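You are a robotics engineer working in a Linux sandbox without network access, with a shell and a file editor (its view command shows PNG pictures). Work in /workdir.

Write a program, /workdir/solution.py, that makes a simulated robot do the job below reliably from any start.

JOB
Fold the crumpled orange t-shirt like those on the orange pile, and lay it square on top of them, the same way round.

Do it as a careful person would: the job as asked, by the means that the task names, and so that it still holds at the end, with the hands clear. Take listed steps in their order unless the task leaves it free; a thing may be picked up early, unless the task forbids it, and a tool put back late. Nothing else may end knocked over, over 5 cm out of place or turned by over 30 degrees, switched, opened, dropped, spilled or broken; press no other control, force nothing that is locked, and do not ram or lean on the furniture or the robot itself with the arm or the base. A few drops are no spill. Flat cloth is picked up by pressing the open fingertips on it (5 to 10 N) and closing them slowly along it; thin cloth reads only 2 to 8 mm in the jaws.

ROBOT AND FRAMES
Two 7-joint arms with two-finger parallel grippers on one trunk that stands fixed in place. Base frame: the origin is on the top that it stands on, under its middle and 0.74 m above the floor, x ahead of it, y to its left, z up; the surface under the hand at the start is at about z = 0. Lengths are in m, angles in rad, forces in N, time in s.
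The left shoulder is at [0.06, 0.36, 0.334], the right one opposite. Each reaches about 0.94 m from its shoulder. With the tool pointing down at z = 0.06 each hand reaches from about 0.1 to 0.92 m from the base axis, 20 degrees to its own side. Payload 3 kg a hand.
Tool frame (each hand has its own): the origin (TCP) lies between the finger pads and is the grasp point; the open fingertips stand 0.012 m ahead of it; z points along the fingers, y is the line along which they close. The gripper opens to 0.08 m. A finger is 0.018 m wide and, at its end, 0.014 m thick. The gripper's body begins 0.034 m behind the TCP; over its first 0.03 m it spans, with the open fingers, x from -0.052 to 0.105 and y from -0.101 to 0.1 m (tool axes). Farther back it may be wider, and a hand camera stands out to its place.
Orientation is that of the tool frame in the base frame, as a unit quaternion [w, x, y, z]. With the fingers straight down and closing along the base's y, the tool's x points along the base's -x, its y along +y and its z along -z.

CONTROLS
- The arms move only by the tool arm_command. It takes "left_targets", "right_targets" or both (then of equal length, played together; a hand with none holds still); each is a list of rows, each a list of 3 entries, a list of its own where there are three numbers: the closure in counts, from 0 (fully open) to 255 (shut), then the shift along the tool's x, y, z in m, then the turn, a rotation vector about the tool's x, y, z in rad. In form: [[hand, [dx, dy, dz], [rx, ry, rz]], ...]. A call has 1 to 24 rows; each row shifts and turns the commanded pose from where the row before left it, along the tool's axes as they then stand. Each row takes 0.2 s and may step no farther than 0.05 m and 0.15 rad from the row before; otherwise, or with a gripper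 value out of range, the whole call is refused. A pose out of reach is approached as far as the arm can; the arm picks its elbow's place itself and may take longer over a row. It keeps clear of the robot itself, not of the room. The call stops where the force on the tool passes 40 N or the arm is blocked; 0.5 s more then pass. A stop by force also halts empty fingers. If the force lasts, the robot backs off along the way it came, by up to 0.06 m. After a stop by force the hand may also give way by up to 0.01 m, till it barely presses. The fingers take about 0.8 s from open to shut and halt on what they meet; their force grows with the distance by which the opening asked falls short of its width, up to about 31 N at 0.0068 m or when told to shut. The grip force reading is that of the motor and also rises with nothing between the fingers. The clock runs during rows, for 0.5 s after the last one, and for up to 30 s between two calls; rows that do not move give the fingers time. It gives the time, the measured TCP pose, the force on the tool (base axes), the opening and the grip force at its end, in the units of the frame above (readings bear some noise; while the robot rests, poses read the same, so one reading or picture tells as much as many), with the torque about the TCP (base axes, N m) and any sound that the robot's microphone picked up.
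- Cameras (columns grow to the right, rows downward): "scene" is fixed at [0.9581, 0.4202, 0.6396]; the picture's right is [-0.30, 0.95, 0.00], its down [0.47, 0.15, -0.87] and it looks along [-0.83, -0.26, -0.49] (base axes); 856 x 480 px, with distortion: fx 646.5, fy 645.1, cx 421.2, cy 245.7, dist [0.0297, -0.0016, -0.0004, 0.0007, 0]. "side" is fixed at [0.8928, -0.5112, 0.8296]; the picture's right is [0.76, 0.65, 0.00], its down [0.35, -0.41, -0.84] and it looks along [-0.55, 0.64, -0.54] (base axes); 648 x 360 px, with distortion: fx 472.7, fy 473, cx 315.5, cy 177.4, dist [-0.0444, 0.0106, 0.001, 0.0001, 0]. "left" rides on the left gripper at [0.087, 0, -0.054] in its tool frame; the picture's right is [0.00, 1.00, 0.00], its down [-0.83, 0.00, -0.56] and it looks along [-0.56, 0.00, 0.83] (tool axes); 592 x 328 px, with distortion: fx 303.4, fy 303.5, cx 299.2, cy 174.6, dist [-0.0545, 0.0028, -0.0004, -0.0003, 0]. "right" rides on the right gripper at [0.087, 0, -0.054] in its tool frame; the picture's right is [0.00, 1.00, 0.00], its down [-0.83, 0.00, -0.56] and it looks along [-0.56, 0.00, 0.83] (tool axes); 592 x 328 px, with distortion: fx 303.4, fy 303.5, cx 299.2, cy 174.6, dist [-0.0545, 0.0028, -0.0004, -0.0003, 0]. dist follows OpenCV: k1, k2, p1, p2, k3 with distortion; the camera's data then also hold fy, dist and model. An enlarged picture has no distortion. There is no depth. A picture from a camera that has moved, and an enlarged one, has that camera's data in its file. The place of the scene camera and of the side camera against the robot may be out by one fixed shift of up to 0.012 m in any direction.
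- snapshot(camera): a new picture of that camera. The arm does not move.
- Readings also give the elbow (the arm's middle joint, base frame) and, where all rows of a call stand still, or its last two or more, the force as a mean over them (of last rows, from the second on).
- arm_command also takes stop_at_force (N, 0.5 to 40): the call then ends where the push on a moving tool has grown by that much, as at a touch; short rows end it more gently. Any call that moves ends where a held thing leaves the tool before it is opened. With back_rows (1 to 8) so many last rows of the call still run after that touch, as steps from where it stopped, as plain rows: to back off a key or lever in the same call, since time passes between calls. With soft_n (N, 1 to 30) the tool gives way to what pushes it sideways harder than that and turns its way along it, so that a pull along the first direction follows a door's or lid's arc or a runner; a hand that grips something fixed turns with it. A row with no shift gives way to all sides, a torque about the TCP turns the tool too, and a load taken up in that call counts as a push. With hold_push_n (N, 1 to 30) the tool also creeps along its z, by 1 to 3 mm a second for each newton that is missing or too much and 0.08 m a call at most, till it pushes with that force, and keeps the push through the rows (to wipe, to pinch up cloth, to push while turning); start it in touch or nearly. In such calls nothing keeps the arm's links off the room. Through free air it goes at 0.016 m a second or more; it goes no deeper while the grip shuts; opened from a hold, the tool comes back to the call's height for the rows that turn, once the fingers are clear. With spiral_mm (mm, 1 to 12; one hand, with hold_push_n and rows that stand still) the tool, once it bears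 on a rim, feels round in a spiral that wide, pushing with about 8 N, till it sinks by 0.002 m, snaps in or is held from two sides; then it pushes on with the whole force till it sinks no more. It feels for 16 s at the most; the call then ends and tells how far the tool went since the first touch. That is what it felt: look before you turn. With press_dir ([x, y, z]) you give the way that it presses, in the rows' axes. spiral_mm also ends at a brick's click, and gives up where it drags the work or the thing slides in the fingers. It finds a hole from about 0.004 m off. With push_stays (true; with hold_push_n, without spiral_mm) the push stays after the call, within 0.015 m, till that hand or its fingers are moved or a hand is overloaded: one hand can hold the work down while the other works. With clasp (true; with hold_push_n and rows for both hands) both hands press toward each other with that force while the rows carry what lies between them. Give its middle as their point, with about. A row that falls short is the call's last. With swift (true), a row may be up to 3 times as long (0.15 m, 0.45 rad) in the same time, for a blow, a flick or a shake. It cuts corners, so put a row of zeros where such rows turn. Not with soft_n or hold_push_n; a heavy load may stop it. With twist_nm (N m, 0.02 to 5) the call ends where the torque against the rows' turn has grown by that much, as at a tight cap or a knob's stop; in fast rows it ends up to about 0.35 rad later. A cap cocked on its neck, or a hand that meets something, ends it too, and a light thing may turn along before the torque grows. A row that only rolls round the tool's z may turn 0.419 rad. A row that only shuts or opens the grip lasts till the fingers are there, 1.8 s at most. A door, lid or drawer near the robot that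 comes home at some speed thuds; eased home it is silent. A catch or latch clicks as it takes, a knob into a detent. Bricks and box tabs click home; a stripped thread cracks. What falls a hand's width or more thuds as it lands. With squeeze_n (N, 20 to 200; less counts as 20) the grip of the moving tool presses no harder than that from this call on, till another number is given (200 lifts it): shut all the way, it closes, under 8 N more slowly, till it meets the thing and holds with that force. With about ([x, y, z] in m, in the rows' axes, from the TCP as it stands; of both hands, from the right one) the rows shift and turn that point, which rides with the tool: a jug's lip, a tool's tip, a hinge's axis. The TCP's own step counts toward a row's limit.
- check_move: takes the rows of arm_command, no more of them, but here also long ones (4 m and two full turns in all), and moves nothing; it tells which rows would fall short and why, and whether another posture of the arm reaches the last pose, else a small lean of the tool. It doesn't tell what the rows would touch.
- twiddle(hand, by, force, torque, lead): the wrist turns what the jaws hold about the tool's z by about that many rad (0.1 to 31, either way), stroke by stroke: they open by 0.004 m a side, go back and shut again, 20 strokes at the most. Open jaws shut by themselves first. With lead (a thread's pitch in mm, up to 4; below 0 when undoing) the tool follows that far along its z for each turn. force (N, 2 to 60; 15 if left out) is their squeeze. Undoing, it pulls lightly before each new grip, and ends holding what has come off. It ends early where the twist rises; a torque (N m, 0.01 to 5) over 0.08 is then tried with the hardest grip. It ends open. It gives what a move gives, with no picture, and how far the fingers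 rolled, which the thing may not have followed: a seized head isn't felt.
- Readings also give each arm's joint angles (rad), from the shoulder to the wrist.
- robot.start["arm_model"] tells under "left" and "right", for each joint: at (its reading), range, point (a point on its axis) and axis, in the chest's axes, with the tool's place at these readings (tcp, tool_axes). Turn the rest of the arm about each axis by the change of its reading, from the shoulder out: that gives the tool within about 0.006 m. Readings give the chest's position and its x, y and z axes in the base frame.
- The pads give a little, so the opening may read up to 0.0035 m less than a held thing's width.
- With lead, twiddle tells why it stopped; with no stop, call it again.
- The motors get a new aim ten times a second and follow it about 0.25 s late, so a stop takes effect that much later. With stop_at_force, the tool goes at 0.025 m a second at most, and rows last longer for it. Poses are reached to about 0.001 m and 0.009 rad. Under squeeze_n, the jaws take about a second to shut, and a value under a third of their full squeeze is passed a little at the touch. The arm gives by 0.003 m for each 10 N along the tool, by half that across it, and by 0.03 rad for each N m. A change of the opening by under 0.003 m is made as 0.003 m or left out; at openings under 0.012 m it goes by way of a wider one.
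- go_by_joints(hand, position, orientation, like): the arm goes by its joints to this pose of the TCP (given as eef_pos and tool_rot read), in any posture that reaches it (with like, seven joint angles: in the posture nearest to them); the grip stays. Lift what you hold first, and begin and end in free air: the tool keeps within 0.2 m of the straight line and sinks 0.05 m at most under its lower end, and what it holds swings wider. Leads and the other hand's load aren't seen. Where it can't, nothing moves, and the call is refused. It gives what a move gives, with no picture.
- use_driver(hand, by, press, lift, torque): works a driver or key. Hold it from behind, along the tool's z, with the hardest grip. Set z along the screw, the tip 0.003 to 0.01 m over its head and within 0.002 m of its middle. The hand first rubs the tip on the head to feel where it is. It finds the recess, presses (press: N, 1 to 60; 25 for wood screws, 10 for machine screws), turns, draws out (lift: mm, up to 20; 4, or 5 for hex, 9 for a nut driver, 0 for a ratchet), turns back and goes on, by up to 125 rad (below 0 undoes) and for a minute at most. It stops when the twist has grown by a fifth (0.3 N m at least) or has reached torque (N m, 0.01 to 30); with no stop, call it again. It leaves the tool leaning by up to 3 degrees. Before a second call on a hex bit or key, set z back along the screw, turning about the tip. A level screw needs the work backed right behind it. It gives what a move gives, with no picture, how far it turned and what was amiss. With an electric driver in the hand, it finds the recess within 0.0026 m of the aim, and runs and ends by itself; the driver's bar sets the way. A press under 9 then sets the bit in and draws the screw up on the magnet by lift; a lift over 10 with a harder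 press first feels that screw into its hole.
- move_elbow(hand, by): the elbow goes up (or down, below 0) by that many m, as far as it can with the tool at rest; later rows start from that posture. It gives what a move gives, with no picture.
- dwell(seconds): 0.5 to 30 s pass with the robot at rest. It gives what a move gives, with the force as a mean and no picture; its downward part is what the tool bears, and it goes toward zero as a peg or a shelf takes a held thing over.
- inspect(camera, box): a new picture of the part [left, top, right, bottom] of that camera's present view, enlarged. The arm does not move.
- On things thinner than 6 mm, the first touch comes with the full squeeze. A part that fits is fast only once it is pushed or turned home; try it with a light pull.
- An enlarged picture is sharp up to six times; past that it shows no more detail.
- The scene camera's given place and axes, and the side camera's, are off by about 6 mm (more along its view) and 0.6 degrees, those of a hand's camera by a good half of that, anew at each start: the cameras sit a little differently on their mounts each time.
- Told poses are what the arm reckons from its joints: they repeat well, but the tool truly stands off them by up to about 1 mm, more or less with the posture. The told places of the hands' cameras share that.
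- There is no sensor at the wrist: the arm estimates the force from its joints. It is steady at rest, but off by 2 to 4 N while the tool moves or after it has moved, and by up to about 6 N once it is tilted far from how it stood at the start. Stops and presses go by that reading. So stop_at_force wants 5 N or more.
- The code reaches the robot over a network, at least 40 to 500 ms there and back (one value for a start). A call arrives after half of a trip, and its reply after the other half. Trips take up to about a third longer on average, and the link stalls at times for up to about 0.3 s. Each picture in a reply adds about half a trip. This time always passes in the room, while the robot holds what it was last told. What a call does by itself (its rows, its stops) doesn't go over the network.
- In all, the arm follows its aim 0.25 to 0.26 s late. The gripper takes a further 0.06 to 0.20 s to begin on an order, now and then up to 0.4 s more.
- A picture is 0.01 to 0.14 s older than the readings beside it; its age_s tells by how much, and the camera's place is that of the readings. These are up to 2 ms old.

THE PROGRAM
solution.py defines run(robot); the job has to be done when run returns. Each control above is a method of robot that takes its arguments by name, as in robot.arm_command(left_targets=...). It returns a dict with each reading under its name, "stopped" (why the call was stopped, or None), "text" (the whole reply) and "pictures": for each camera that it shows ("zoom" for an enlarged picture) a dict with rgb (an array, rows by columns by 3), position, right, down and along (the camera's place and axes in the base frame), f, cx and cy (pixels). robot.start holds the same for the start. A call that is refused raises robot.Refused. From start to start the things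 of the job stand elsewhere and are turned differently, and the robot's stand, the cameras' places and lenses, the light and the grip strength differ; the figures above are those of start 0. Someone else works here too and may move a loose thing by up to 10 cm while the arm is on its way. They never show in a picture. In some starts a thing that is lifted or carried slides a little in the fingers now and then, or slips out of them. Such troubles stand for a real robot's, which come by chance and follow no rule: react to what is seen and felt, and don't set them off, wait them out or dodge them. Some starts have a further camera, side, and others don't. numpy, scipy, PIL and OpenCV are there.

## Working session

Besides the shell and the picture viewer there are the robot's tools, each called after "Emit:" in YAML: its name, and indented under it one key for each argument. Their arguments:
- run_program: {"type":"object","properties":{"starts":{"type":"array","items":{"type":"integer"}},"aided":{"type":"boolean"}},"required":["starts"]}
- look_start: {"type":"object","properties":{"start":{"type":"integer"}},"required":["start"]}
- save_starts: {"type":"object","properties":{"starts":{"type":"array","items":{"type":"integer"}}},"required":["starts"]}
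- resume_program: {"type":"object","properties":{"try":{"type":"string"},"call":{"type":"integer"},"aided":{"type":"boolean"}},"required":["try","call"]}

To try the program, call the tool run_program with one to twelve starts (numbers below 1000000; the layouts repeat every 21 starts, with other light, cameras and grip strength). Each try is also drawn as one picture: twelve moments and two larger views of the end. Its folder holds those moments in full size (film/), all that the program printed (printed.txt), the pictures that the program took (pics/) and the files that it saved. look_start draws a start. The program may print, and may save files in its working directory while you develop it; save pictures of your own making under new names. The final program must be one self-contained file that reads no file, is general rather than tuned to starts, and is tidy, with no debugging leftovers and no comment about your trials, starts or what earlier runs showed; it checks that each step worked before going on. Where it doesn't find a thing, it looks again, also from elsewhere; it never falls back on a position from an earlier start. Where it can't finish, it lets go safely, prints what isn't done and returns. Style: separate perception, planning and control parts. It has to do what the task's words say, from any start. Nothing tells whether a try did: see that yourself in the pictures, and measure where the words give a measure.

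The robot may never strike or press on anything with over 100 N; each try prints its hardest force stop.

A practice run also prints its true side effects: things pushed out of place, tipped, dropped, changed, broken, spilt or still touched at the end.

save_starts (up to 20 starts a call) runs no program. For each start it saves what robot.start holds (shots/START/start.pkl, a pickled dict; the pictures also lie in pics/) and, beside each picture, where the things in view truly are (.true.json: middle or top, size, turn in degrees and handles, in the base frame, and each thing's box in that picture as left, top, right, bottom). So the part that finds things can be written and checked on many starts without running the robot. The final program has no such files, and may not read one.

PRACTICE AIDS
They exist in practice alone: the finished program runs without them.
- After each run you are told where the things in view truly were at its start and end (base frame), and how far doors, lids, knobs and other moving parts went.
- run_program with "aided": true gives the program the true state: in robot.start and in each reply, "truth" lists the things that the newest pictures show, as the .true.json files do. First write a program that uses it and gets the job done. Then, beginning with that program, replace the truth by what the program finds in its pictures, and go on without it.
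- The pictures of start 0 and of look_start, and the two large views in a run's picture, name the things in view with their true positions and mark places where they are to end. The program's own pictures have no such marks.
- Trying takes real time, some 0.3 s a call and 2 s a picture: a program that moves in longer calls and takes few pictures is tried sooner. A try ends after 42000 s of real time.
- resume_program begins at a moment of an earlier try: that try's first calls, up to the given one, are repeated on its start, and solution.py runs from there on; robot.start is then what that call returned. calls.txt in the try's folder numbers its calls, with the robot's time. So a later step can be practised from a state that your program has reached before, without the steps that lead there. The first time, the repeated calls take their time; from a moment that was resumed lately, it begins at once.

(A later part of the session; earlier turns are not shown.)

```bash
cd /workdir; cat > dev/jit.py <<'E'
"""Tiny Python-subset -> x86-64 (AVX) compiler. Types: i (int64), f (4 x float32; scalars are broadcast); arrays V (float32 x4), F, I."""
import ast, inspect, textwrap, struct, mmap, ctypes, collections, numpy as np
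IT=[0,1,2,11,10]; IL=[3,5,6,7,8,9,12,13,14,15]; XL=list(range(7,16))
def jit(fn):
    tree=ast.parse(textwrap.dedent(inspect.getsource(fn))).body[0]; G=fn.__globals__
    types={a.arg:a.annotation.value for a in tree.args.args}; args=list(types)
    def ty(e):
        if isinstance(e,ast.Constant): return 'i' if isinstance(e.value,int) else 'f'
        if isinstance(e,ast.Name): return types[e.id]
        if isinstance(e,ast.BinOp):
            a,b=ty(e.left),ty(e.right); assert a==b,(ast.unparse(e),a,b); return a
        if isinstance(e,ast.UnaryOp): return ty(e.operand)
        if isinstance(e,ast.Subscript): return 'i' if types[e.value.id]=='I' else 'f'
        if isinstance(e,ast.Call): return 'i' if e.func.id=='toi' else ty(e.args[0]) if e.func.id in('min','max') else 'f'
    use=collections.Counter()
    def scan(n,w):
        if isinstance(n,ast.For): types[n.target.id]='i'; w*=5
        if isinstance(n,ast.While): w*=5
        if isinstance(n,ast.Assign) and isinstance(n.targets[0],ast.Name):
            t=ty(n.value); assert types.setdefault(n.targets[0].id,t)==t,ast.unparse(n)
        if isinstance(n,ast.Name): use[n.id]+=w
        for c in ast.iter_child_nodes(n): scan(c,w)
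    for s in tree.body: scan(s,1)
    loc={}; off=[0]; il,xl=IL[:],XL[:]
    def slot(): off[0]+=16; return ('m',4,None,0,off[0]-16)
    for n in sorted(types,key=lambda n:-use[n]):
        pool=xl if types[n]=='f' else il; loc[n]=('r',pool.pop()) if pool else slot()
    code=bytearray(); consts={}; labels={}; fix=[]; nl=[0]
    def modrm(reg,rm):
        if rm[0]=='r': return bytes([0xC0|(reg&7)<<3|rm[1]&7]),0,rm[1]>>3
        _,b,i,s,d=rm; i_=4 if i is None else i
        return bytes([0x80|(reg&7)<<3|4,s<<6|(i_&7)<<3|b&7])+struct.pack('<i',d),i_>>3,b>>3
    def op(opc,reg,rm,w=1,imm=b''):
        m,X,B=modrm(reg,rm); code.extend(bytes([0x40|w<<3|(reg>>3)<<2|X<<1|B])+bytes(opc)+m+imm)
    def vex(opc,reg,v,rm,mp=1,pp=0,w=0,imm=None):
        m,X,B=modrm(reg,rm); code.extend(bytes([0xC4,(1-(reg>>3))<<7|(1-X)<<6|(1-B)<<5|mp,w<<7|(15-v)<<3|pp,opc])+m+(b'' if imm is None else bytes([imm])))
    def const(bits):
        if bits not in consts: consts[bits]=slot()
        return consts[bits]
    def label(): nl[0]+=1; return nl[0]
    def jump(cc,l):
        code.extend(b'\xE9' if cc is None else bytes([0x0F,0x80|cc])); fix.append((len(code),l)); code.extend(b'\0'*4)
    def mark(l): labels[l]=len(code)
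    def imov(d,s):
        if d==s: return
        if d[0]=='r': op([0x8B],d[1],s)
        else: op([0x89],s[1],d)
    def ireg(e,k):
        o=iv(e,k)
        if o[0]!='r': imov(('r',IT[k]),o); o=('r',IT[k])
        return o[1]
    def addr(e,k):
        t=types[e.value.id]; idx=e.slice; d=0
        if isinstance(idx,ast.BinOp) and isinstance(idx.op,ast.Add) and isinstance(idx.right,ast.Constant): d=idx.right.value; idx=idx.left
        i=ireg(idx,k)
        if t=='V': op([0x8D],IT[k],('m',i,i,0,0)); i=IT[k]
        return ('m',ireg(e.value,k+1),i,3 if t=='V' else 2,d*(16 if t=='V' else 4))
    xd=[0]
    def iv(e,k):
        T=('r',IT[k])
        if isinstance(e,ast.Name): return loc[e.id]
        if isinstance(e,ast.Constant): op([0xC7],0,T,imm=struct.pack('<i',e.value)); return T
        if isinstance(e,ast.UnaryOp): imov(T,iv(e.operand,k)); op([0xF7],3,T); return T
        if isinstance(e,ast.Subscript): op([0x63],T[1],addr(e,k)); return T
        if isinstance(e,ast.Call):
            if e.func.id=='toi': d=xd[0]; vex(0x08,d,0,fv(e.args[0],d,k),3,1,imm=9); vex(0x2C,T[1],0,('r',d),1,2,1); return T
            imov(T,iv(e.args[0],k)); b=iv(e.args[1],k+1); op([0x3B],T[1],b); op([0x0F,0x4F if e.func.id=='min' else 0x4C],T[1],b); return T
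        imov(T,iv(e.left,k)); o=type(e.op)
        if o in(ast.LShift,ast.RShift): op([0xC1],4 if o is ast.LShift else 7,T,imm=bytes([e.right.value])); return T
        op({ast.Add:[3],ast.Sub:[0x2B],ast.Mult:[0x0F,0xAF],ast.BitAnd:[0x23],ast.BitXor:[0x33],ast.BitOr:[0x0B]}[o],T[1],iv(e.right,k+1)); return T
    def freg(e,d,k):
        o=fv(e,d,k)
        if o[0]!='r': vex(0x10,d,0,o); return d
        return o[1]
    def fv(e,d,k=0):
        assert d<7,ast.unparse(e); T=('r',d); xd[0]=d
        if isinstance(e,ast.Name): assert types[e.id]=='f',e.id; return loc[e.id]
        if isinstance(e,ast.Constant): return const(struct.pack('<f',e.value))
        if isinstance(e,ast.UnaryOp): vex(0x57,d,freg(e.operand,d,k),const(b'\0\0\0\x80')); return T
        if isinstance(e,ast.Subscript):
            a=addr(e,k)
            if types[e.value.id]=='V': vex(0x10,d,0,a)
            else: vex(0x18,d,0,a,2,1)
            return T
        if isinstance(e,ast.BinOp):
            a=freg(e.left,d,k); vex({ast.Add:0x58,ast.Sub:0x5C,ast.Mult:0x59,ast.Div:0x5E}[type(e.op)],d,a,fv(e.right,d+1,k)); return T
        f,A=e.func.id,e.args
        if f=='tof': i=iv(A[0],k); vex(0x57,d,d,T); vex(0x2A,d,d,i,1,2,1); vex(0x04,d,0,T,3,1,imm=0)
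        elif f=='sqrt': vex(0x51,d,0,fv(A[0],d,k))
        elif f=='abs': vex(0x54,d,freg(A[0],d,k),const(b'\xff\xff\xff\x7f'))
        elif f in('min','max'): a=freg(A[0],d,k); vex(0x5D if f=='min' else 0x5F,d,a,fv(A[1],d+1,k))
        elif f=='dot':
            a=freg(A[0],d,k); vex(0x59,d,a,fv(A[1],d+1,k))
            vex(0x04,d+1,0,T,3,1,imm=0x55); vex(0x04,d+2,0,T,3,1,imm=0xAA); vex(0x04,d,0,T,3,1,imm=0); vex(0x58,d,d,('r',d+1)); vex(0x58,d,d,('r',d+2)); assert d+2<7
        elif f in 'XYZW': vex(0x04,d,0,fv(A[0],d,k),3,1,imm=0x55*'XYZW'.index(f))
        elif f=='cross':
            a=freg(A[0],d,k); b=freg(A[1],d+1,k); assert d+3<7
            vex(0x04,d+2,0,('r',b),3,1,imm=0xC9); vex(0x04,d+3,0,('r',a),3,1,imm=0xC9)
            vex(0x59,d+2,d+2,('r',a)); vex(0x59,d+3,d+3,('r',b)); vex(0x5C,d,d+2,('r',d+3)); vex(0x04,d,0,T,3,1,imm=0xC9)
        elif f=='vec':
            a=freg(A[0],d,k); vex(0x0C,d,a,fv(A[1],d+1,k),3,1,imm=2); vex(0x0C,d,d,fv(A[2],d+1,k),3,1,imm=4); vex(0x0C,d,d,const(b'\0'*4),3,1,imm=8)
        else: raise NameError(f)
        return T
    def cond(e,l,want):
        if isinstance(e,ast.BoolOp):
            if isinstance(e.op,ast.Or)==want:
                for v in e.values: cond(v,l,want)
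            else:
                s=label()
                for v in e.values[:-1]: cond(v,s,not want)
                cond(e.values[-1],l,want); mark(s)
            return
        a,b,o=e.left,e.comparators[0],type(e.ops[0]); assert ty(a)==ty(b),ast.unparse(e); xd[0]=0
        if ty(a)=='i': r=ireg(a,0); op([0x3B],r,iv(b,1)); cc={ast.Lt:12,ast.GtE:13,ast.LtE:14,ast.Gt:15,ast.Eq:4,ast.NotEq:5}[o]
        else: r=freg(a,0,0); vex(0x2E,r,0,fv(b,1)); cc={ast.Lt:2,ast.GtE:3,ast.LtE:6,ast.Gt:7,ast.Eq:4,ast.NotEq:5}[o]
        jump(cc if want else cc^1,l)
    loops=[]; end=label()
    def assign(t,v):
        xd[0]=0; assert ty(t)==ty(v),ast.unparse(v)
        if ty(v)=='i':
            r=ireg(v,0)
            if isinstance(t,ast.Name): imov(loc[t.id],('r',r))
            else: op([0x89],r,addr(t,1),w=0)
        else:
            r=freg(v,0,0); xd[0]=1
            if isinstance(t,ast.Name): vex(0x11,r,0,loc[t.id])
            else: vex(0x11,r,0,addr(t,0),1,0 if types[t.value.id]=='V' else 2)
    def block(B):
        for s in B:
            if isinstance(s,ast.Assign): assign(s.targets[0],s.value)
            elif isinstance(s,ast.AugAssign): assign(s.target,ast.BinOp(s.target,s.op,s.value))
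            elif isinstance(s,ast.If):
                a,b=label(),label(); cond(s.test,a,False); block(s.body)
                if s.orelse: jump(None,b)
                mark(a); block(s.orelse); mark(b)
            elif isinstance(s,(ast.For,ast.While)):
                top,nxt,out=label(),label(),label(); F=isinstance(s,ast.For)
                if F:
                    A=s.iter.args; assign(s.target,A[0] if len(A)>1 else ast.Constant(0)); lim=slot(); imov(lim,('r',ireg(A[-1],0)))
                mark(top)
                if F: op([0x3B],ireg(s.target,0),lim); jump(13,out)
                else: cond(s.test,out,False)
                loops.append((nxt,out)); block(s.body); loops.pop(); mark(nxt)
                if F: op([0xFF],0,loc[s.target.id])
                jump(None,top); mark(out)
            elif isinstance(s,ast.Continue): jump(None,loops[-1][0])
            elif isinstance(s,ast.Break): jump(None,loops[-1][1])
            elif isinstance(s,ast.Return): imov(('r',0),iv(s.value,0)); jump(None,end)
            else: raise SyntaxError(ast.unparse(s))
    block(tree.body); mark(end)
    for p,l in fix: code[p:p+4]=struct.pack('<i',labels[l]-p-4)
    body=bytes(code); code.clear(); size=off[0]+64
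    code.extend(b'\x53\x55\x41\x54\x41\x55\x41\x56\x41\x57'); op([0x81],5,('r',4),imm=struct.pack('<i',size+8-size%16)); imov(('r',11),('r',7))
    csr=('m',4,None,0,off[0]); csr2=('m',4,None,0,off[0]+8); op([0x0F,0xAE],3,csr,w=0); op([0xC7],0,csr2,w=0,imm=struct.pack('<i',0x9FC0)); op([0x0F,0xAE],2,csr2,w=0)
    for b,s in consts.items():
        op([0xC7],0,s,w=0,imm=b); vex(0x18,0,0,s,2,1); vex(0x11,0,0,s)
    for j,a in enumerate(args):
        m=('m',11,None,0,8*j)
        if types[a]=='f': vex(0x18,0,0,m,2,1); vex(0x11,0,0,loc[a])
        else: imov(('r',0),m); imov(loc[a],('r',0))
    code.extend(body); op([0x0F,0xAE],2,csr,w=0); op([0x81],0,('r',4),imm=struct.pack('<i',size+8-size%16)); code.extend(b'\x41\x5F\x41\x5E\x41\x5D\x41\x5C\x5D\x5B\xC3')
    buf=mmap.mmap(-1,len(code),prot=7); buf.write(code)
    f=ctypes.CFUNCTYPE(ctypes.c_int64,ctypes.c_char_p)(ctypes.addressof(ctypes.c_char.from_buffer(buf)))
    fmt='<'+''.join('fxxxx' if types[a]=='f' else 'q' for a in args); T=[types[a] for a in args]
    def call(*A):
        for a,t in zip(A,T):
            if t in 'VFI': assert a.dtype==(np.int32 if t=='I' else np.float32) and a.flags.c_contiguous,(t,a.dtype)
        return f(struct.pack(fmt,*[a.ctypes.data if t in 'VFI' else a for a,t in zip(A,T)]))
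    call.buf=buf; return call
E
cat > dev/cloth.py <<'E'
import numpy as np, cv2
from scipy.spatial import Delaunay
from jit import jit
@jit
def integrate(x:'V',xp:'V',v:'V',nrm:'V',w:'F',tgt:'V',n:'i',dt:'f',damp:'f',air:'f',frac:'f'):
    g=vec(0.0,0.0,-9.81)*dt
    for i in range(n):
        xp[i]=x[i]
        if w[i]>0.0:
            m=nrm[i]; u=v[i]*damp+g; s=dot(u,m)
            x[i]+=(u-m*(s*min(air*(abs(s)+0.15),0.5)))*dt
        else: x[i]+=(tgt[i]-x[i])*frac
    return 0
@jit
def stretch(x:'V',xp:'V',w:'F',E:'I',L:'F',n:'i',alpha:'f',soft:'f',visc:'f',f:'V'):
    for e in range(n):
        a=E[e+e]; b=E[e+e+1]; wa=w[a]; wb=w[b]; d=x[b]-x[a]; l=sqrt(dot(d,d))+1e-9; c=l-L[e]
        if c<0.0: c*=soft
        d=d*(c/(l*(wa+wb+alpha)))+(d-xp[b]+xp[a])*visc
        x[a]+=d*wa; x[b]-=d*wb; f[a]+=d; f[b]-=d
    return 0
@jit
def bend(x:'V',w:'F',B:'I',K:'V',n:'i',k:'f'):
    for e in range(n):
        j=e*4; a=B[j]; b=B[j+1]; c=B[j+2]; d=B[j+3]; q=K[e]
        s=(x[a]*X(q)+x[b]*Y(q)+x[c]*Z(q)+x[d]*W(q))*k
        x[a]-=s*(X(q)*w[a]); x[b]-=s*(Y(q)*w[b]); x[c]-=s*(Z(q)*w[c]); x[d]-=s*(W(q)*w[d])
    return 0
@jit
def broad(x:'V',uv:'V',w:'F',T:'I',n:'i',nt:'i',head:'I',nxt:'I',P:'I',start:'I',cap:'i',cell:'f',r:'f',near:'f'):
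    for i in range(32768): head[i]=-1
    for i in range(n):
        p=x[i]/cell; h=((toi(X(p))&31)<<10)|((toi(Y(p))&31)<<5)|(toi(Z(p))&31); nxt[i]=head[h]; head[h]=i
    m=0
    for t in range(nt):
        start[t]=m; a=T[t*3]; b=T[t*3+1]; c=T[t*3+2]; A=x[a]; e1=x[b]-A; e2=x[c]-A
        lo=(min(min(A,x[b]),x[c])-r)/cell; hi=(max(max(A,x[b]),x[c])+r)/cell
        N=cross(e1,e2); ar=sqrt(dot(N,N))+1e-12; N=N/ar; g1=cross(e2,N)/ar; g2=cross(N,e1)/ar; cu=(uv[a]+uv[b]+uv[c])/3.0; mg=-r*45.0
        for i in range(toi(X(lo)),toi(X(hi))+1):
            for j in range(toi(Y(lo)),toi(Y(hi))+1):
                for k in range(toi(Z(lo)),toi(Z(hi))+1):
                    q=head[((i&31)<<10)|((j&31)<<5)|(k&31)]
                    while q>=0:
                        d=x[q]-A
                        if abs(dot(d,N))<r+0.002:
                            u=dot(d,g1); v=dot(d,g2)
                            if u>mg and v>mg and 1.0-u-v>mg and q!=a and q!=b and q!=c and m<cap:
                                d=uv[q]-cu
                                if dot(d,d)>near: P[m]=q; m+=1
                        q=nxt[q]
    start[nt]=m
    return m
@jit
def narrow(x:'V',xp:'V',w:'F',T:'I',nt:'i',P:'I',start:'I',th:'f',mu:'f',cap:'f'):
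    for t in range(nt):
        if start[t]==start[t+1]: continue
        a=T[t*3]; b=T[t*3+1]; c=T[t*3+2]; A=x[a]; e1=x[b]-A; e2=x[c]-A
        N=cross(e1,e2); ar=1.0/(sqrt(dot(N,N))+1e-12); N=N*ar; g1=cross(e2,N)*ar; g2=cross(N,e1)*ar
        for m in range(start[t],start[t+1]):
            q=P[m]; d=x[q]-A; u=dot(d,g1); v=dot(d,g2); s=1.0-u-v
            if min(min(u,v),s)<-0.12: continue
            h=dot(d,N)
            if abs(h)>th+th: continue
            d=x[q]-x[a]*s-x[b]*u-x[c]*v; h=dot(d,N); r=d-(xp[q]-xp[a]*s-xp[b]*u-xp[c]*v); hr=dot(r,N); sg=1.0
            if h-hr<0.0: sg=-1.0
            pen=th-h*sg
            if pen<=0.0: continue
            pen=min(pen,max(0.0,-hr*sg)+cap); r=r-N*hr
            d=(N*(pen*sg)-r*min(1.0,mu*pen/(sqrt(dot(r,r))+1e-12)))/(w[q]+w[a]*s*s+w[b]*u*u+w[c]*v*v+0.05)
            x[q]+=d*w[q]; x[a]-=d*(w[a]*s); x[b]-=d*(w[b]*u); x[c]-=d*(w[c]*v)
    return 0
@jit
def boxes(x:'V',xp:'V',w:'F',n:'i',B:'V',nb:'i',t:'f'):
    for b in range(nb):
        j=b*7; c=B[j]+B[j+5]*t; e0=B[j+1]; e1=B[j+2]; e2=B[j+3]; H=B[j+4]; rad=X(B[j+6]); mu=Y(B[j+6]); R2=Z(B[j+6])
        for i in range(n):
            d=x[i]-c
            if dot(d,d)>R2 or w[i]==0.0: continue
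            l=vec(dot(d,e0),dot(d,e1),dot(d,e2)); o=l-max(min(l,H),-H); s=dot(o,o)
            if s>rad*rad: continue
            if s>1e-14: s=sqrt(s); o=o/s; pen=rad-s
            else:
                q=H-abs(l); pen=min(min(X(q),Y(q)),Z(q)); o=l/(abs(l)+1e-12)
                if X(q)==pen: o=o*vec(1.0,0.0,0.0)
                elif Y(q)==pen: o=o*vec(0.0,1.0,0.0)
                else: o=o*vec(0.0,0.0,1.0)
                pen+=rad
            pen=min(pen,0.0015); N=e0*X(o)+e1*Y(o)+e2*Z(o); r=x[i]-xp[i]-B[j+5]; r=r-N*dot(r,N)
            x[i]+=N*pen-r*min(1.0,mu*pen/(sqrt(dot(r,r))+1e-12))
    return 0
@jit
def finish(x:'V',xp:'V',v:'V',n:'i',idt:'f'):
    for i in range(n):
        u=(x[i]-xp[i])*idt; v[i]=u*min(1.0,2.5/(sqrt(dot(u,u))+1e-9))
    return 0
@jit
def normals(x:'V',T:'I',n:'i',nt:'i',N:'V'):
    for i in range(n): N[i]=0.0
    for t in range(nt):
        a=T[t*3]; b=T[t*3+1]; c=T[t*3+2]; m=cross(x[b]-x[a],x[c]-x[a]); N[a]+=m; N[b]+=m; N[c]+=m
    for i in range(n): m=N[i]; N[i]=m/(sqrt(dot(m,m))+1e-12)
    return 0
@jit
def raster(p:'V',T:'I',nt:'i',Wd:'i',Ht:'i',out:'V',ids:'I',base:'i'):
    for t in range(nt):
        A=p[T[t*3]]; B=p[T[t*3+1]]; C=p[T[t*3+2]]; lo=min(min(A,B),C); hi=max(max(A,B),C)
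        if Z(lo)<=0.0: continue
        e1=B-A; e2=C-A; det=X(e1)*Y(e2)-Y(e1)*X(e2)
        if abs(det)<1e-9: continue
        for j in range(max(0,toi(Y(lo))+1),min(Ht,toi(Y(hi))+1)):
            dy=tof(j)-Y(A)
            for i in range(max(0,toi(X(lo))+1),min(Wd,toi(X(hi))+1)):
                dx=tof(i)-X(A); u=(dx*Y(e2)-dy*X(e2))/det; v=(dy*X(e1)-dx*Y(e1))/det
                if min(min(u,v),1.0-u-v)<-1e-5: continue
                z=Z(A)+Z(e1)*u+Z(e2)*v; k=j*Wd+i
                if z>Z(out[k]): out[k]=vec(u,v,z); ids[k]=t+base
    return 0
f32=lambda a:np.ascontiguousarray(a,np.float32); i32=lambda a:np.ascontiguousarray(a,np.int32)
def v4(a): a=np.asarray(a); return f32(np.concatenate([a,np.zeros(a.shape[:-1]+(4-a.shape[-1],))],-1))
DIM=dict(hem=(0.19,0),pit=(0.19,0.31),cuff=(0.255,0.28),tip=(0.315,0.395),sh=(0.18,0.465),neck=(0.06,0.49),front=0.06,back=0.015,print_y=0.29)
def mesh(h=0.017,D=DIM):
    pts=[];index={};tris=[];side=[];uvs=[]
    def line(a,b): a,b=np.array(a,float),np.array(b,float); k=max(1,round(np.linalg.norm(b-a)/h)); return [a+(b-a)*i/k for i in range(k)]
    m=lambda p:(-p[0],p[1])
    for s in (1,-1):
        nx,ny=D['neck']; dep=D['front'] if s>0 else D['back']; k=round((2*nx+1.1*dep)/h)
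        segs=[(line(m(D['hem']),D['hem']),0),(line(D['hem'],D['pit']),1),(line(D['pit'],D['cuff']),1),(line(D['cuff'],D['tip']),0),(line(D['tip'],D['sh']),1),(line(D['sh'],D['neck']),1),
              ([np.array([nx*np.cos(a),ny-dep*np.sin(a)]) if s>0 else np.array([nx*(1-2*a/np.pi),ny-dep*np.sin(a)]) for a in np.arange(k)*np.pi/k],0),
              (line(m(D['neck']),m(D['sh'])),1),(line(m(D['sh']),m(D['tip'])),1),(line(m(D['tip']),m(D['cuff'])),0),(line(m(D['cuff']),m(D['pit'])),1),(line(m(D['pit']),m(D['hem'])),1)]
        Bd=np.array([p for l,_ in segs for p in l]); seam=[bool(k or i==0) for l,k in segs for i in range(len(l))]; poly=f32(Bd*1000)
        inn=[(x+h/2*(j%2)+s*h/4,y+(s>0)*h*0.29) for j,y in enumerate(np.arange(h*0.75,0.7,h*0.866)) for x in np.arange(-0.45,0.45,h)]
        inn=np.array([p for p in inn if cv2.pointPolygonTest(poly,(p[0]*1000,p[1]*1000),True)>h*600]); P=np.vstack([Bd,inn])
        for it in range(6):
            T=np.array([t for t in Delaunay(P).simplices if cv2.pointPolygonTest(poly,tuple(map(float,P[t].mean(0)*1000)),True)>1.0])
            if it<5:
                S=np.zeros_like(P);c=np.zeros(len(P))
                for a in range(3): np.add.at(S,T[:,a],P[T].mean(1)); np.add.at(c,T[:,a],1)
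                P[len(Bd):]=(S/np.maximum(c,1)[:,None])[len(Bd):]
        ids=[]
        for i,p in enumerate(P):
            sm=i<len(Bd) and seam[i]; key=tuple(np.round(p,5))+((0,) if sm else (s,))
            if key not in index: index[key]=len(pts); pts.append([p[0],p[1],0 if sm else s])
            ids.append(index[key])
        T=np.array(ids)[T]; tris+=list(T if s>0 else T[:,::-1]); side+=[s]*len(T)
    return np.array(pts),np.array(tris),np.array(side)
class Cloth:
    def __init__(s,bendk=0.012,mu=0.5,mu_table=0.5,air=4.0,D=DIM):
        s.D=D; s.rest,T,s.side=mesh(D=D); s.T=i32(T); s.n=len(s.rest); R=s.rest[:,:2]; s.th=0.0024
        ed={}
        for ti,t in enumerate(T):
            for k in range(3): ed.setdefault(tuple(sorted((t[k],t[(k+1)%3]))),[]).append((t[(k+2)%3],s.side[ti]))
        E=np.array(list(ed)); E=E[np.random.RandomState(0).permutation(len(E))]; s.E=i32(E); s.L=f32(np.linalg.norm(R[E[:,0]]-R[E[:,1]],axis=1)); s.E2=i32(E[::-1]); s.L2=f32(s.L[::-1])
        B=[];K=[]
        for (a,b),o in ed.items():
            if len(o)==2 and o[0][1]==o[1][1]:
                q=[a,b,o[0][0],o[1][0]]; B.append(q); K.append(np.linalg.svd(np.c_[R[q],np.ones(4)].T)[2][-1])
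        p=np.random.RandomState(0).permutation(len(B)); s.B=i32(np.array(B)[p]); s.K=f32(np.array(K)[p])
        s.x=v4(s.rest*[1,1,0.0015]+[0,0,0.003]); s.xp=s.x.copy(); s.v=s.x*0; s.N=s.x*0; s.f=s.x*0; s.tgt=s.x*0; s.w=np.ones(s.n,np.float32)
        s.uv=v4(s.rest*[1,1,0.02]); s.bendk,s.mu,s.mu_table,s.air=bendk,mu,mu_table,air
        s.head=np.zeros(32768,np.int32); s.nxt=np.zeros(s.n,np.int32); s.P=np.zeros(300000,np.int32); s.start=np.zeros(len(T)+1,np.int32); s.calm=0
        s.marks={k+sg:int(np.argmin(np.linalg.norm(R-np.array(D[k])*[m,1],axis=1))) for k in('hem','tip','sh','neck','cuff','pit') for sg,m in(('+',1),('-',-1))}
    def step(s,B,sub=10,dt=0.001):
        """B: (nb,7,4) boxes: centre, axes, half size, motion per substep, (radius, mu, reach^2)"""
        normals(s.x,s.T,s.n,len(s.T),s.N); s.f[:]=0; x,xp,w=s.x,s.xp,s.w
        vm=float(np.abs(s.v).max()); s.np=broad(x,s.uv,w,s.T,s.n,len(s.T),s.head,s.nxt,s.P,s.start,len(s.P),0.022,0.004+min(0.006,vm*0.007),0.024**2)
        for k in range(sub):
            integrate(x,xp,s.v,s.N,w,s.tgt,s.n,dt,1-1.5*dt,s.air*dt,1/(sub-k))
            bend(x,w,s.B,s.K,len(s.B),s.bendk)
            stretch(x,xp,w,s.E,s.L,len(s.L),0.05,0.25,0.01,s.f); stretch(x,xp,w,s.E2,s.L2,len(s.L),0.05,0.25,0.01,s.f)
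            narrow(x,xp,w,s.T,len(s.T),s.P,s.start,s.th,s.mu,0.0001)
            boxes(x,xp,w,s.n,B,len(B),float(k+1)); finish(x,xp,s.v,s.n,1/dt)
        s.f*=0.11/s.n/dt/dt/sub
def box(c,R,H,rad,mu,move=(0,0,0)):
    return v4([c,R[:,0],R[:,1],R[:,2],H,move,[rad,mu,(np.linalg.norm(H)+rad)**2]])
E
cat > dev/t.py <<'E'
import sys,time; sys.path.insert(0,'dev')
from cloth import *
c=Cloth(); print(c.n,len(c.T),len(c.B))
B=f32([box([0,0,-0.02],np.eye(3),[2,2,0.02],0.0015,0.5)])
t=time.time()
for i in range(50): c.step(B)
print(time.time()-t,c.np,c.x[:,2].min(),c.x[:,2].max(),np.abs(c.v).max())
k=c.marks['hem+']; c.w[k]=0; c.tgt[k]=c.x[k]; t=time.time()
for i in range(400):
    if i<200: c.tgt[k,2]+=0.004
    c.step(B)
print(time.time()-t,c.np,c.x.min(0),c.x.max(0),np.abs(c.v).max(),c.f[k])
E
python3 dev/t.py
```

```text
Traceback (most recent call last):
  File "/workdir/dev/t.py", line 2, in <module>
    from cloth import *
  File "/workdir/dev/cloth.py", line 72, in <module>
    @jit
     ^^^
  File "/workdir/dev/jit.py", line 150, in jit
    block(tree.body); mark(end)
    ~~~~~^^^^^^^^^^^
  File "/workdir/dev/jit.py", line 143, in block
    loops.append((nxt,out)); block(s.body); loops.pop(); mark(nxt)
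                             ~~~~~^^^^^^^^
  File "/workdir/dev/jit.py", line 143, in block
    loops.append((nxt,out)); block(s.body); loops.pop(); mark(nxt)
                             ~~~~~^^^^^^^^
  File "/workdir/dev/jit.py", line 131, in block
    elif isinstance(s,ast.AugAssign): assign(s.target,ast.BinOp(s.target,s.op,s.value))
                                      ~~~~~~^^^^^^^^^^^^^^^^^^^^^^^^^^^^^^^^^^^^^^^^^^^
  File "/workdir/dev/jit.py", line 125, in assign
    r=freg(v,0,0); xd[0]=1
  File "/workdir/dev/jit.py", line 72, in freg
    o=fv(e,d,k)
  File "/workdir/dev/jit.py", line 86, in fv
    a=freg(e.left,d,k); vex({ast.Add:0x58,ast.Sub:0x5C,ast.Mult:0x59,ast.Div:0x5E}[type(e.op)],d,a,fv(e.right,d+1,k)); return T
                                                                                                   ~~^^^^^^^^^^^^^^^
  File "/workdir/dev/jit.py", line 86, in fv
    a=freg(e.left,d,k); vex({ast.Add:0x58,ast.Sub:0x5C,ast.Mult:0x59,ast.Div:0x5E}[type(e.op)],d,a,fv(e.right,d+1,k)); return T
                                                                                                   ~~^^^^^^^^^^^^^^^
  File "/workdir/dev/jit.py", line 86, in fv
    a=freg(e.left,d,k); vex({ast.Add:0x58,ast.Sub:0x5C,ast.Mult:0x59,ast.Div:0x5E}[type(e.op)],d,a,fv(e.right,d+1,k)); return T
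                                                                                                   ~~^^^^^^^^^^^^^^^
  File "/workdir/dev/jit.py", line 91, in fv
    elif f in('min','max'): a=freg(A[0],d,k); vex(0x5D if f=='min' else 0x5F,d,a,fv(A[1],d+1,k))
                                                                                 ~~^^^^^^^^^^^^
  File "/workdir/dev/jit.py", line 86, in fv
    a=freg(e.left,d,k); vex({ast.Add:0x58,ast.Sub:0x5C,ast.Mult:0x59,ast.Div:0x5E}[type(e.op)],d,a,fv(e.right,d+1,k)); return T
                                                                                                   ~~^^^^^^^^^^^^^^^
  File "/workdir/dev/jit.py", line 86, in fv
    a=freg(e.left,d,k); vex({ast.Add:0x58,ast.Sub:0x5C,ast.Mult:0x59,ast.Div:0x5E}[type(e.op)],d,a,fv(e.right,d+1,k)); return T
  File "/workdir/dev/jit.py", line 72, in freg
    o=fv(e,d,k)
  File "/workdir/dev/jit.py", line 89, in fv
    elif f=='sqrt': vex(0x51,d,0,fv(A[0],d,k))
                                 ~~^^^^^^^^^^
  File "/workdir/dev/jit.py", line 94, in fv
    vex(0x04,d+1,0,T,3,1,imm=0x55); vex(0x04,d+2,0,T,3,1,imm=0xAA); vex(0x04,d,0,T,3,1,imm=0); vex(0x58,d,d,('r',d+1)); vex(0x58,d,d,('r',d+2)); assert d+2<7
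                                                                                                                                                        ^^^^^
AssertionError
```

```bash
cd /workdir; python3 - <<'E'
s=open('dev/jit.py').read()
s=s.replace("d,a,fv(e.right,d+1,k))","d,a,fv(e.right,d+(a==d),k))").replace("0x5F,d,a,fv(A[1],d+1,k))","0x5F,d,a,fv(A[1],d+(a==d),k))")
open('dev/jit.py','w').write(s)
s=open('dev/cloth.py').read()
s=s.replace("x[i]+=N*pen-r*min(1.0,mu*pen/(sqrt(dot(r,r))+1e-12))","s=sqrt(dot(r,r))+1e-12; s=min(1.0,mu*pen/s); x[i]+=N*pen-r*s")
s=s.replace("d=(N*(pen*sg)-r*min(1.0,mu*pen/(sqrt(dot(r,r))+1e-12)))/","h=sqrt(dot(r,r))+1e-12; h=min(1.0,mu*pen/h); d=(N*(pen*sg)-r*h)/")
s=s.replace("v[i]=u*min(1.0,2.5/(sqrt(dot(u,u))+1e-9))","s=sqrt(dot(u,u))+1e-9; v[i]=u*min(1.0,2.5/s)")
open('dev/cloth.py','w').write(s)
E
python3 dev/t.py 2>&1 | tail -4
```

```text
1656 3221 4708
0.2638266086578369 1955 0.0014999991 0.004661598 9.383075e-05
2.466526985168457 2048 [ 0.05916707 -0.10645659  0.15513217  0.        ] [0.29185164 0.12836526 0.8019878  0.        ] 0.026345253 [-5.8293459e-03  2.0316005e-04 -1.0655980e+00  0.0000000e+00]
```

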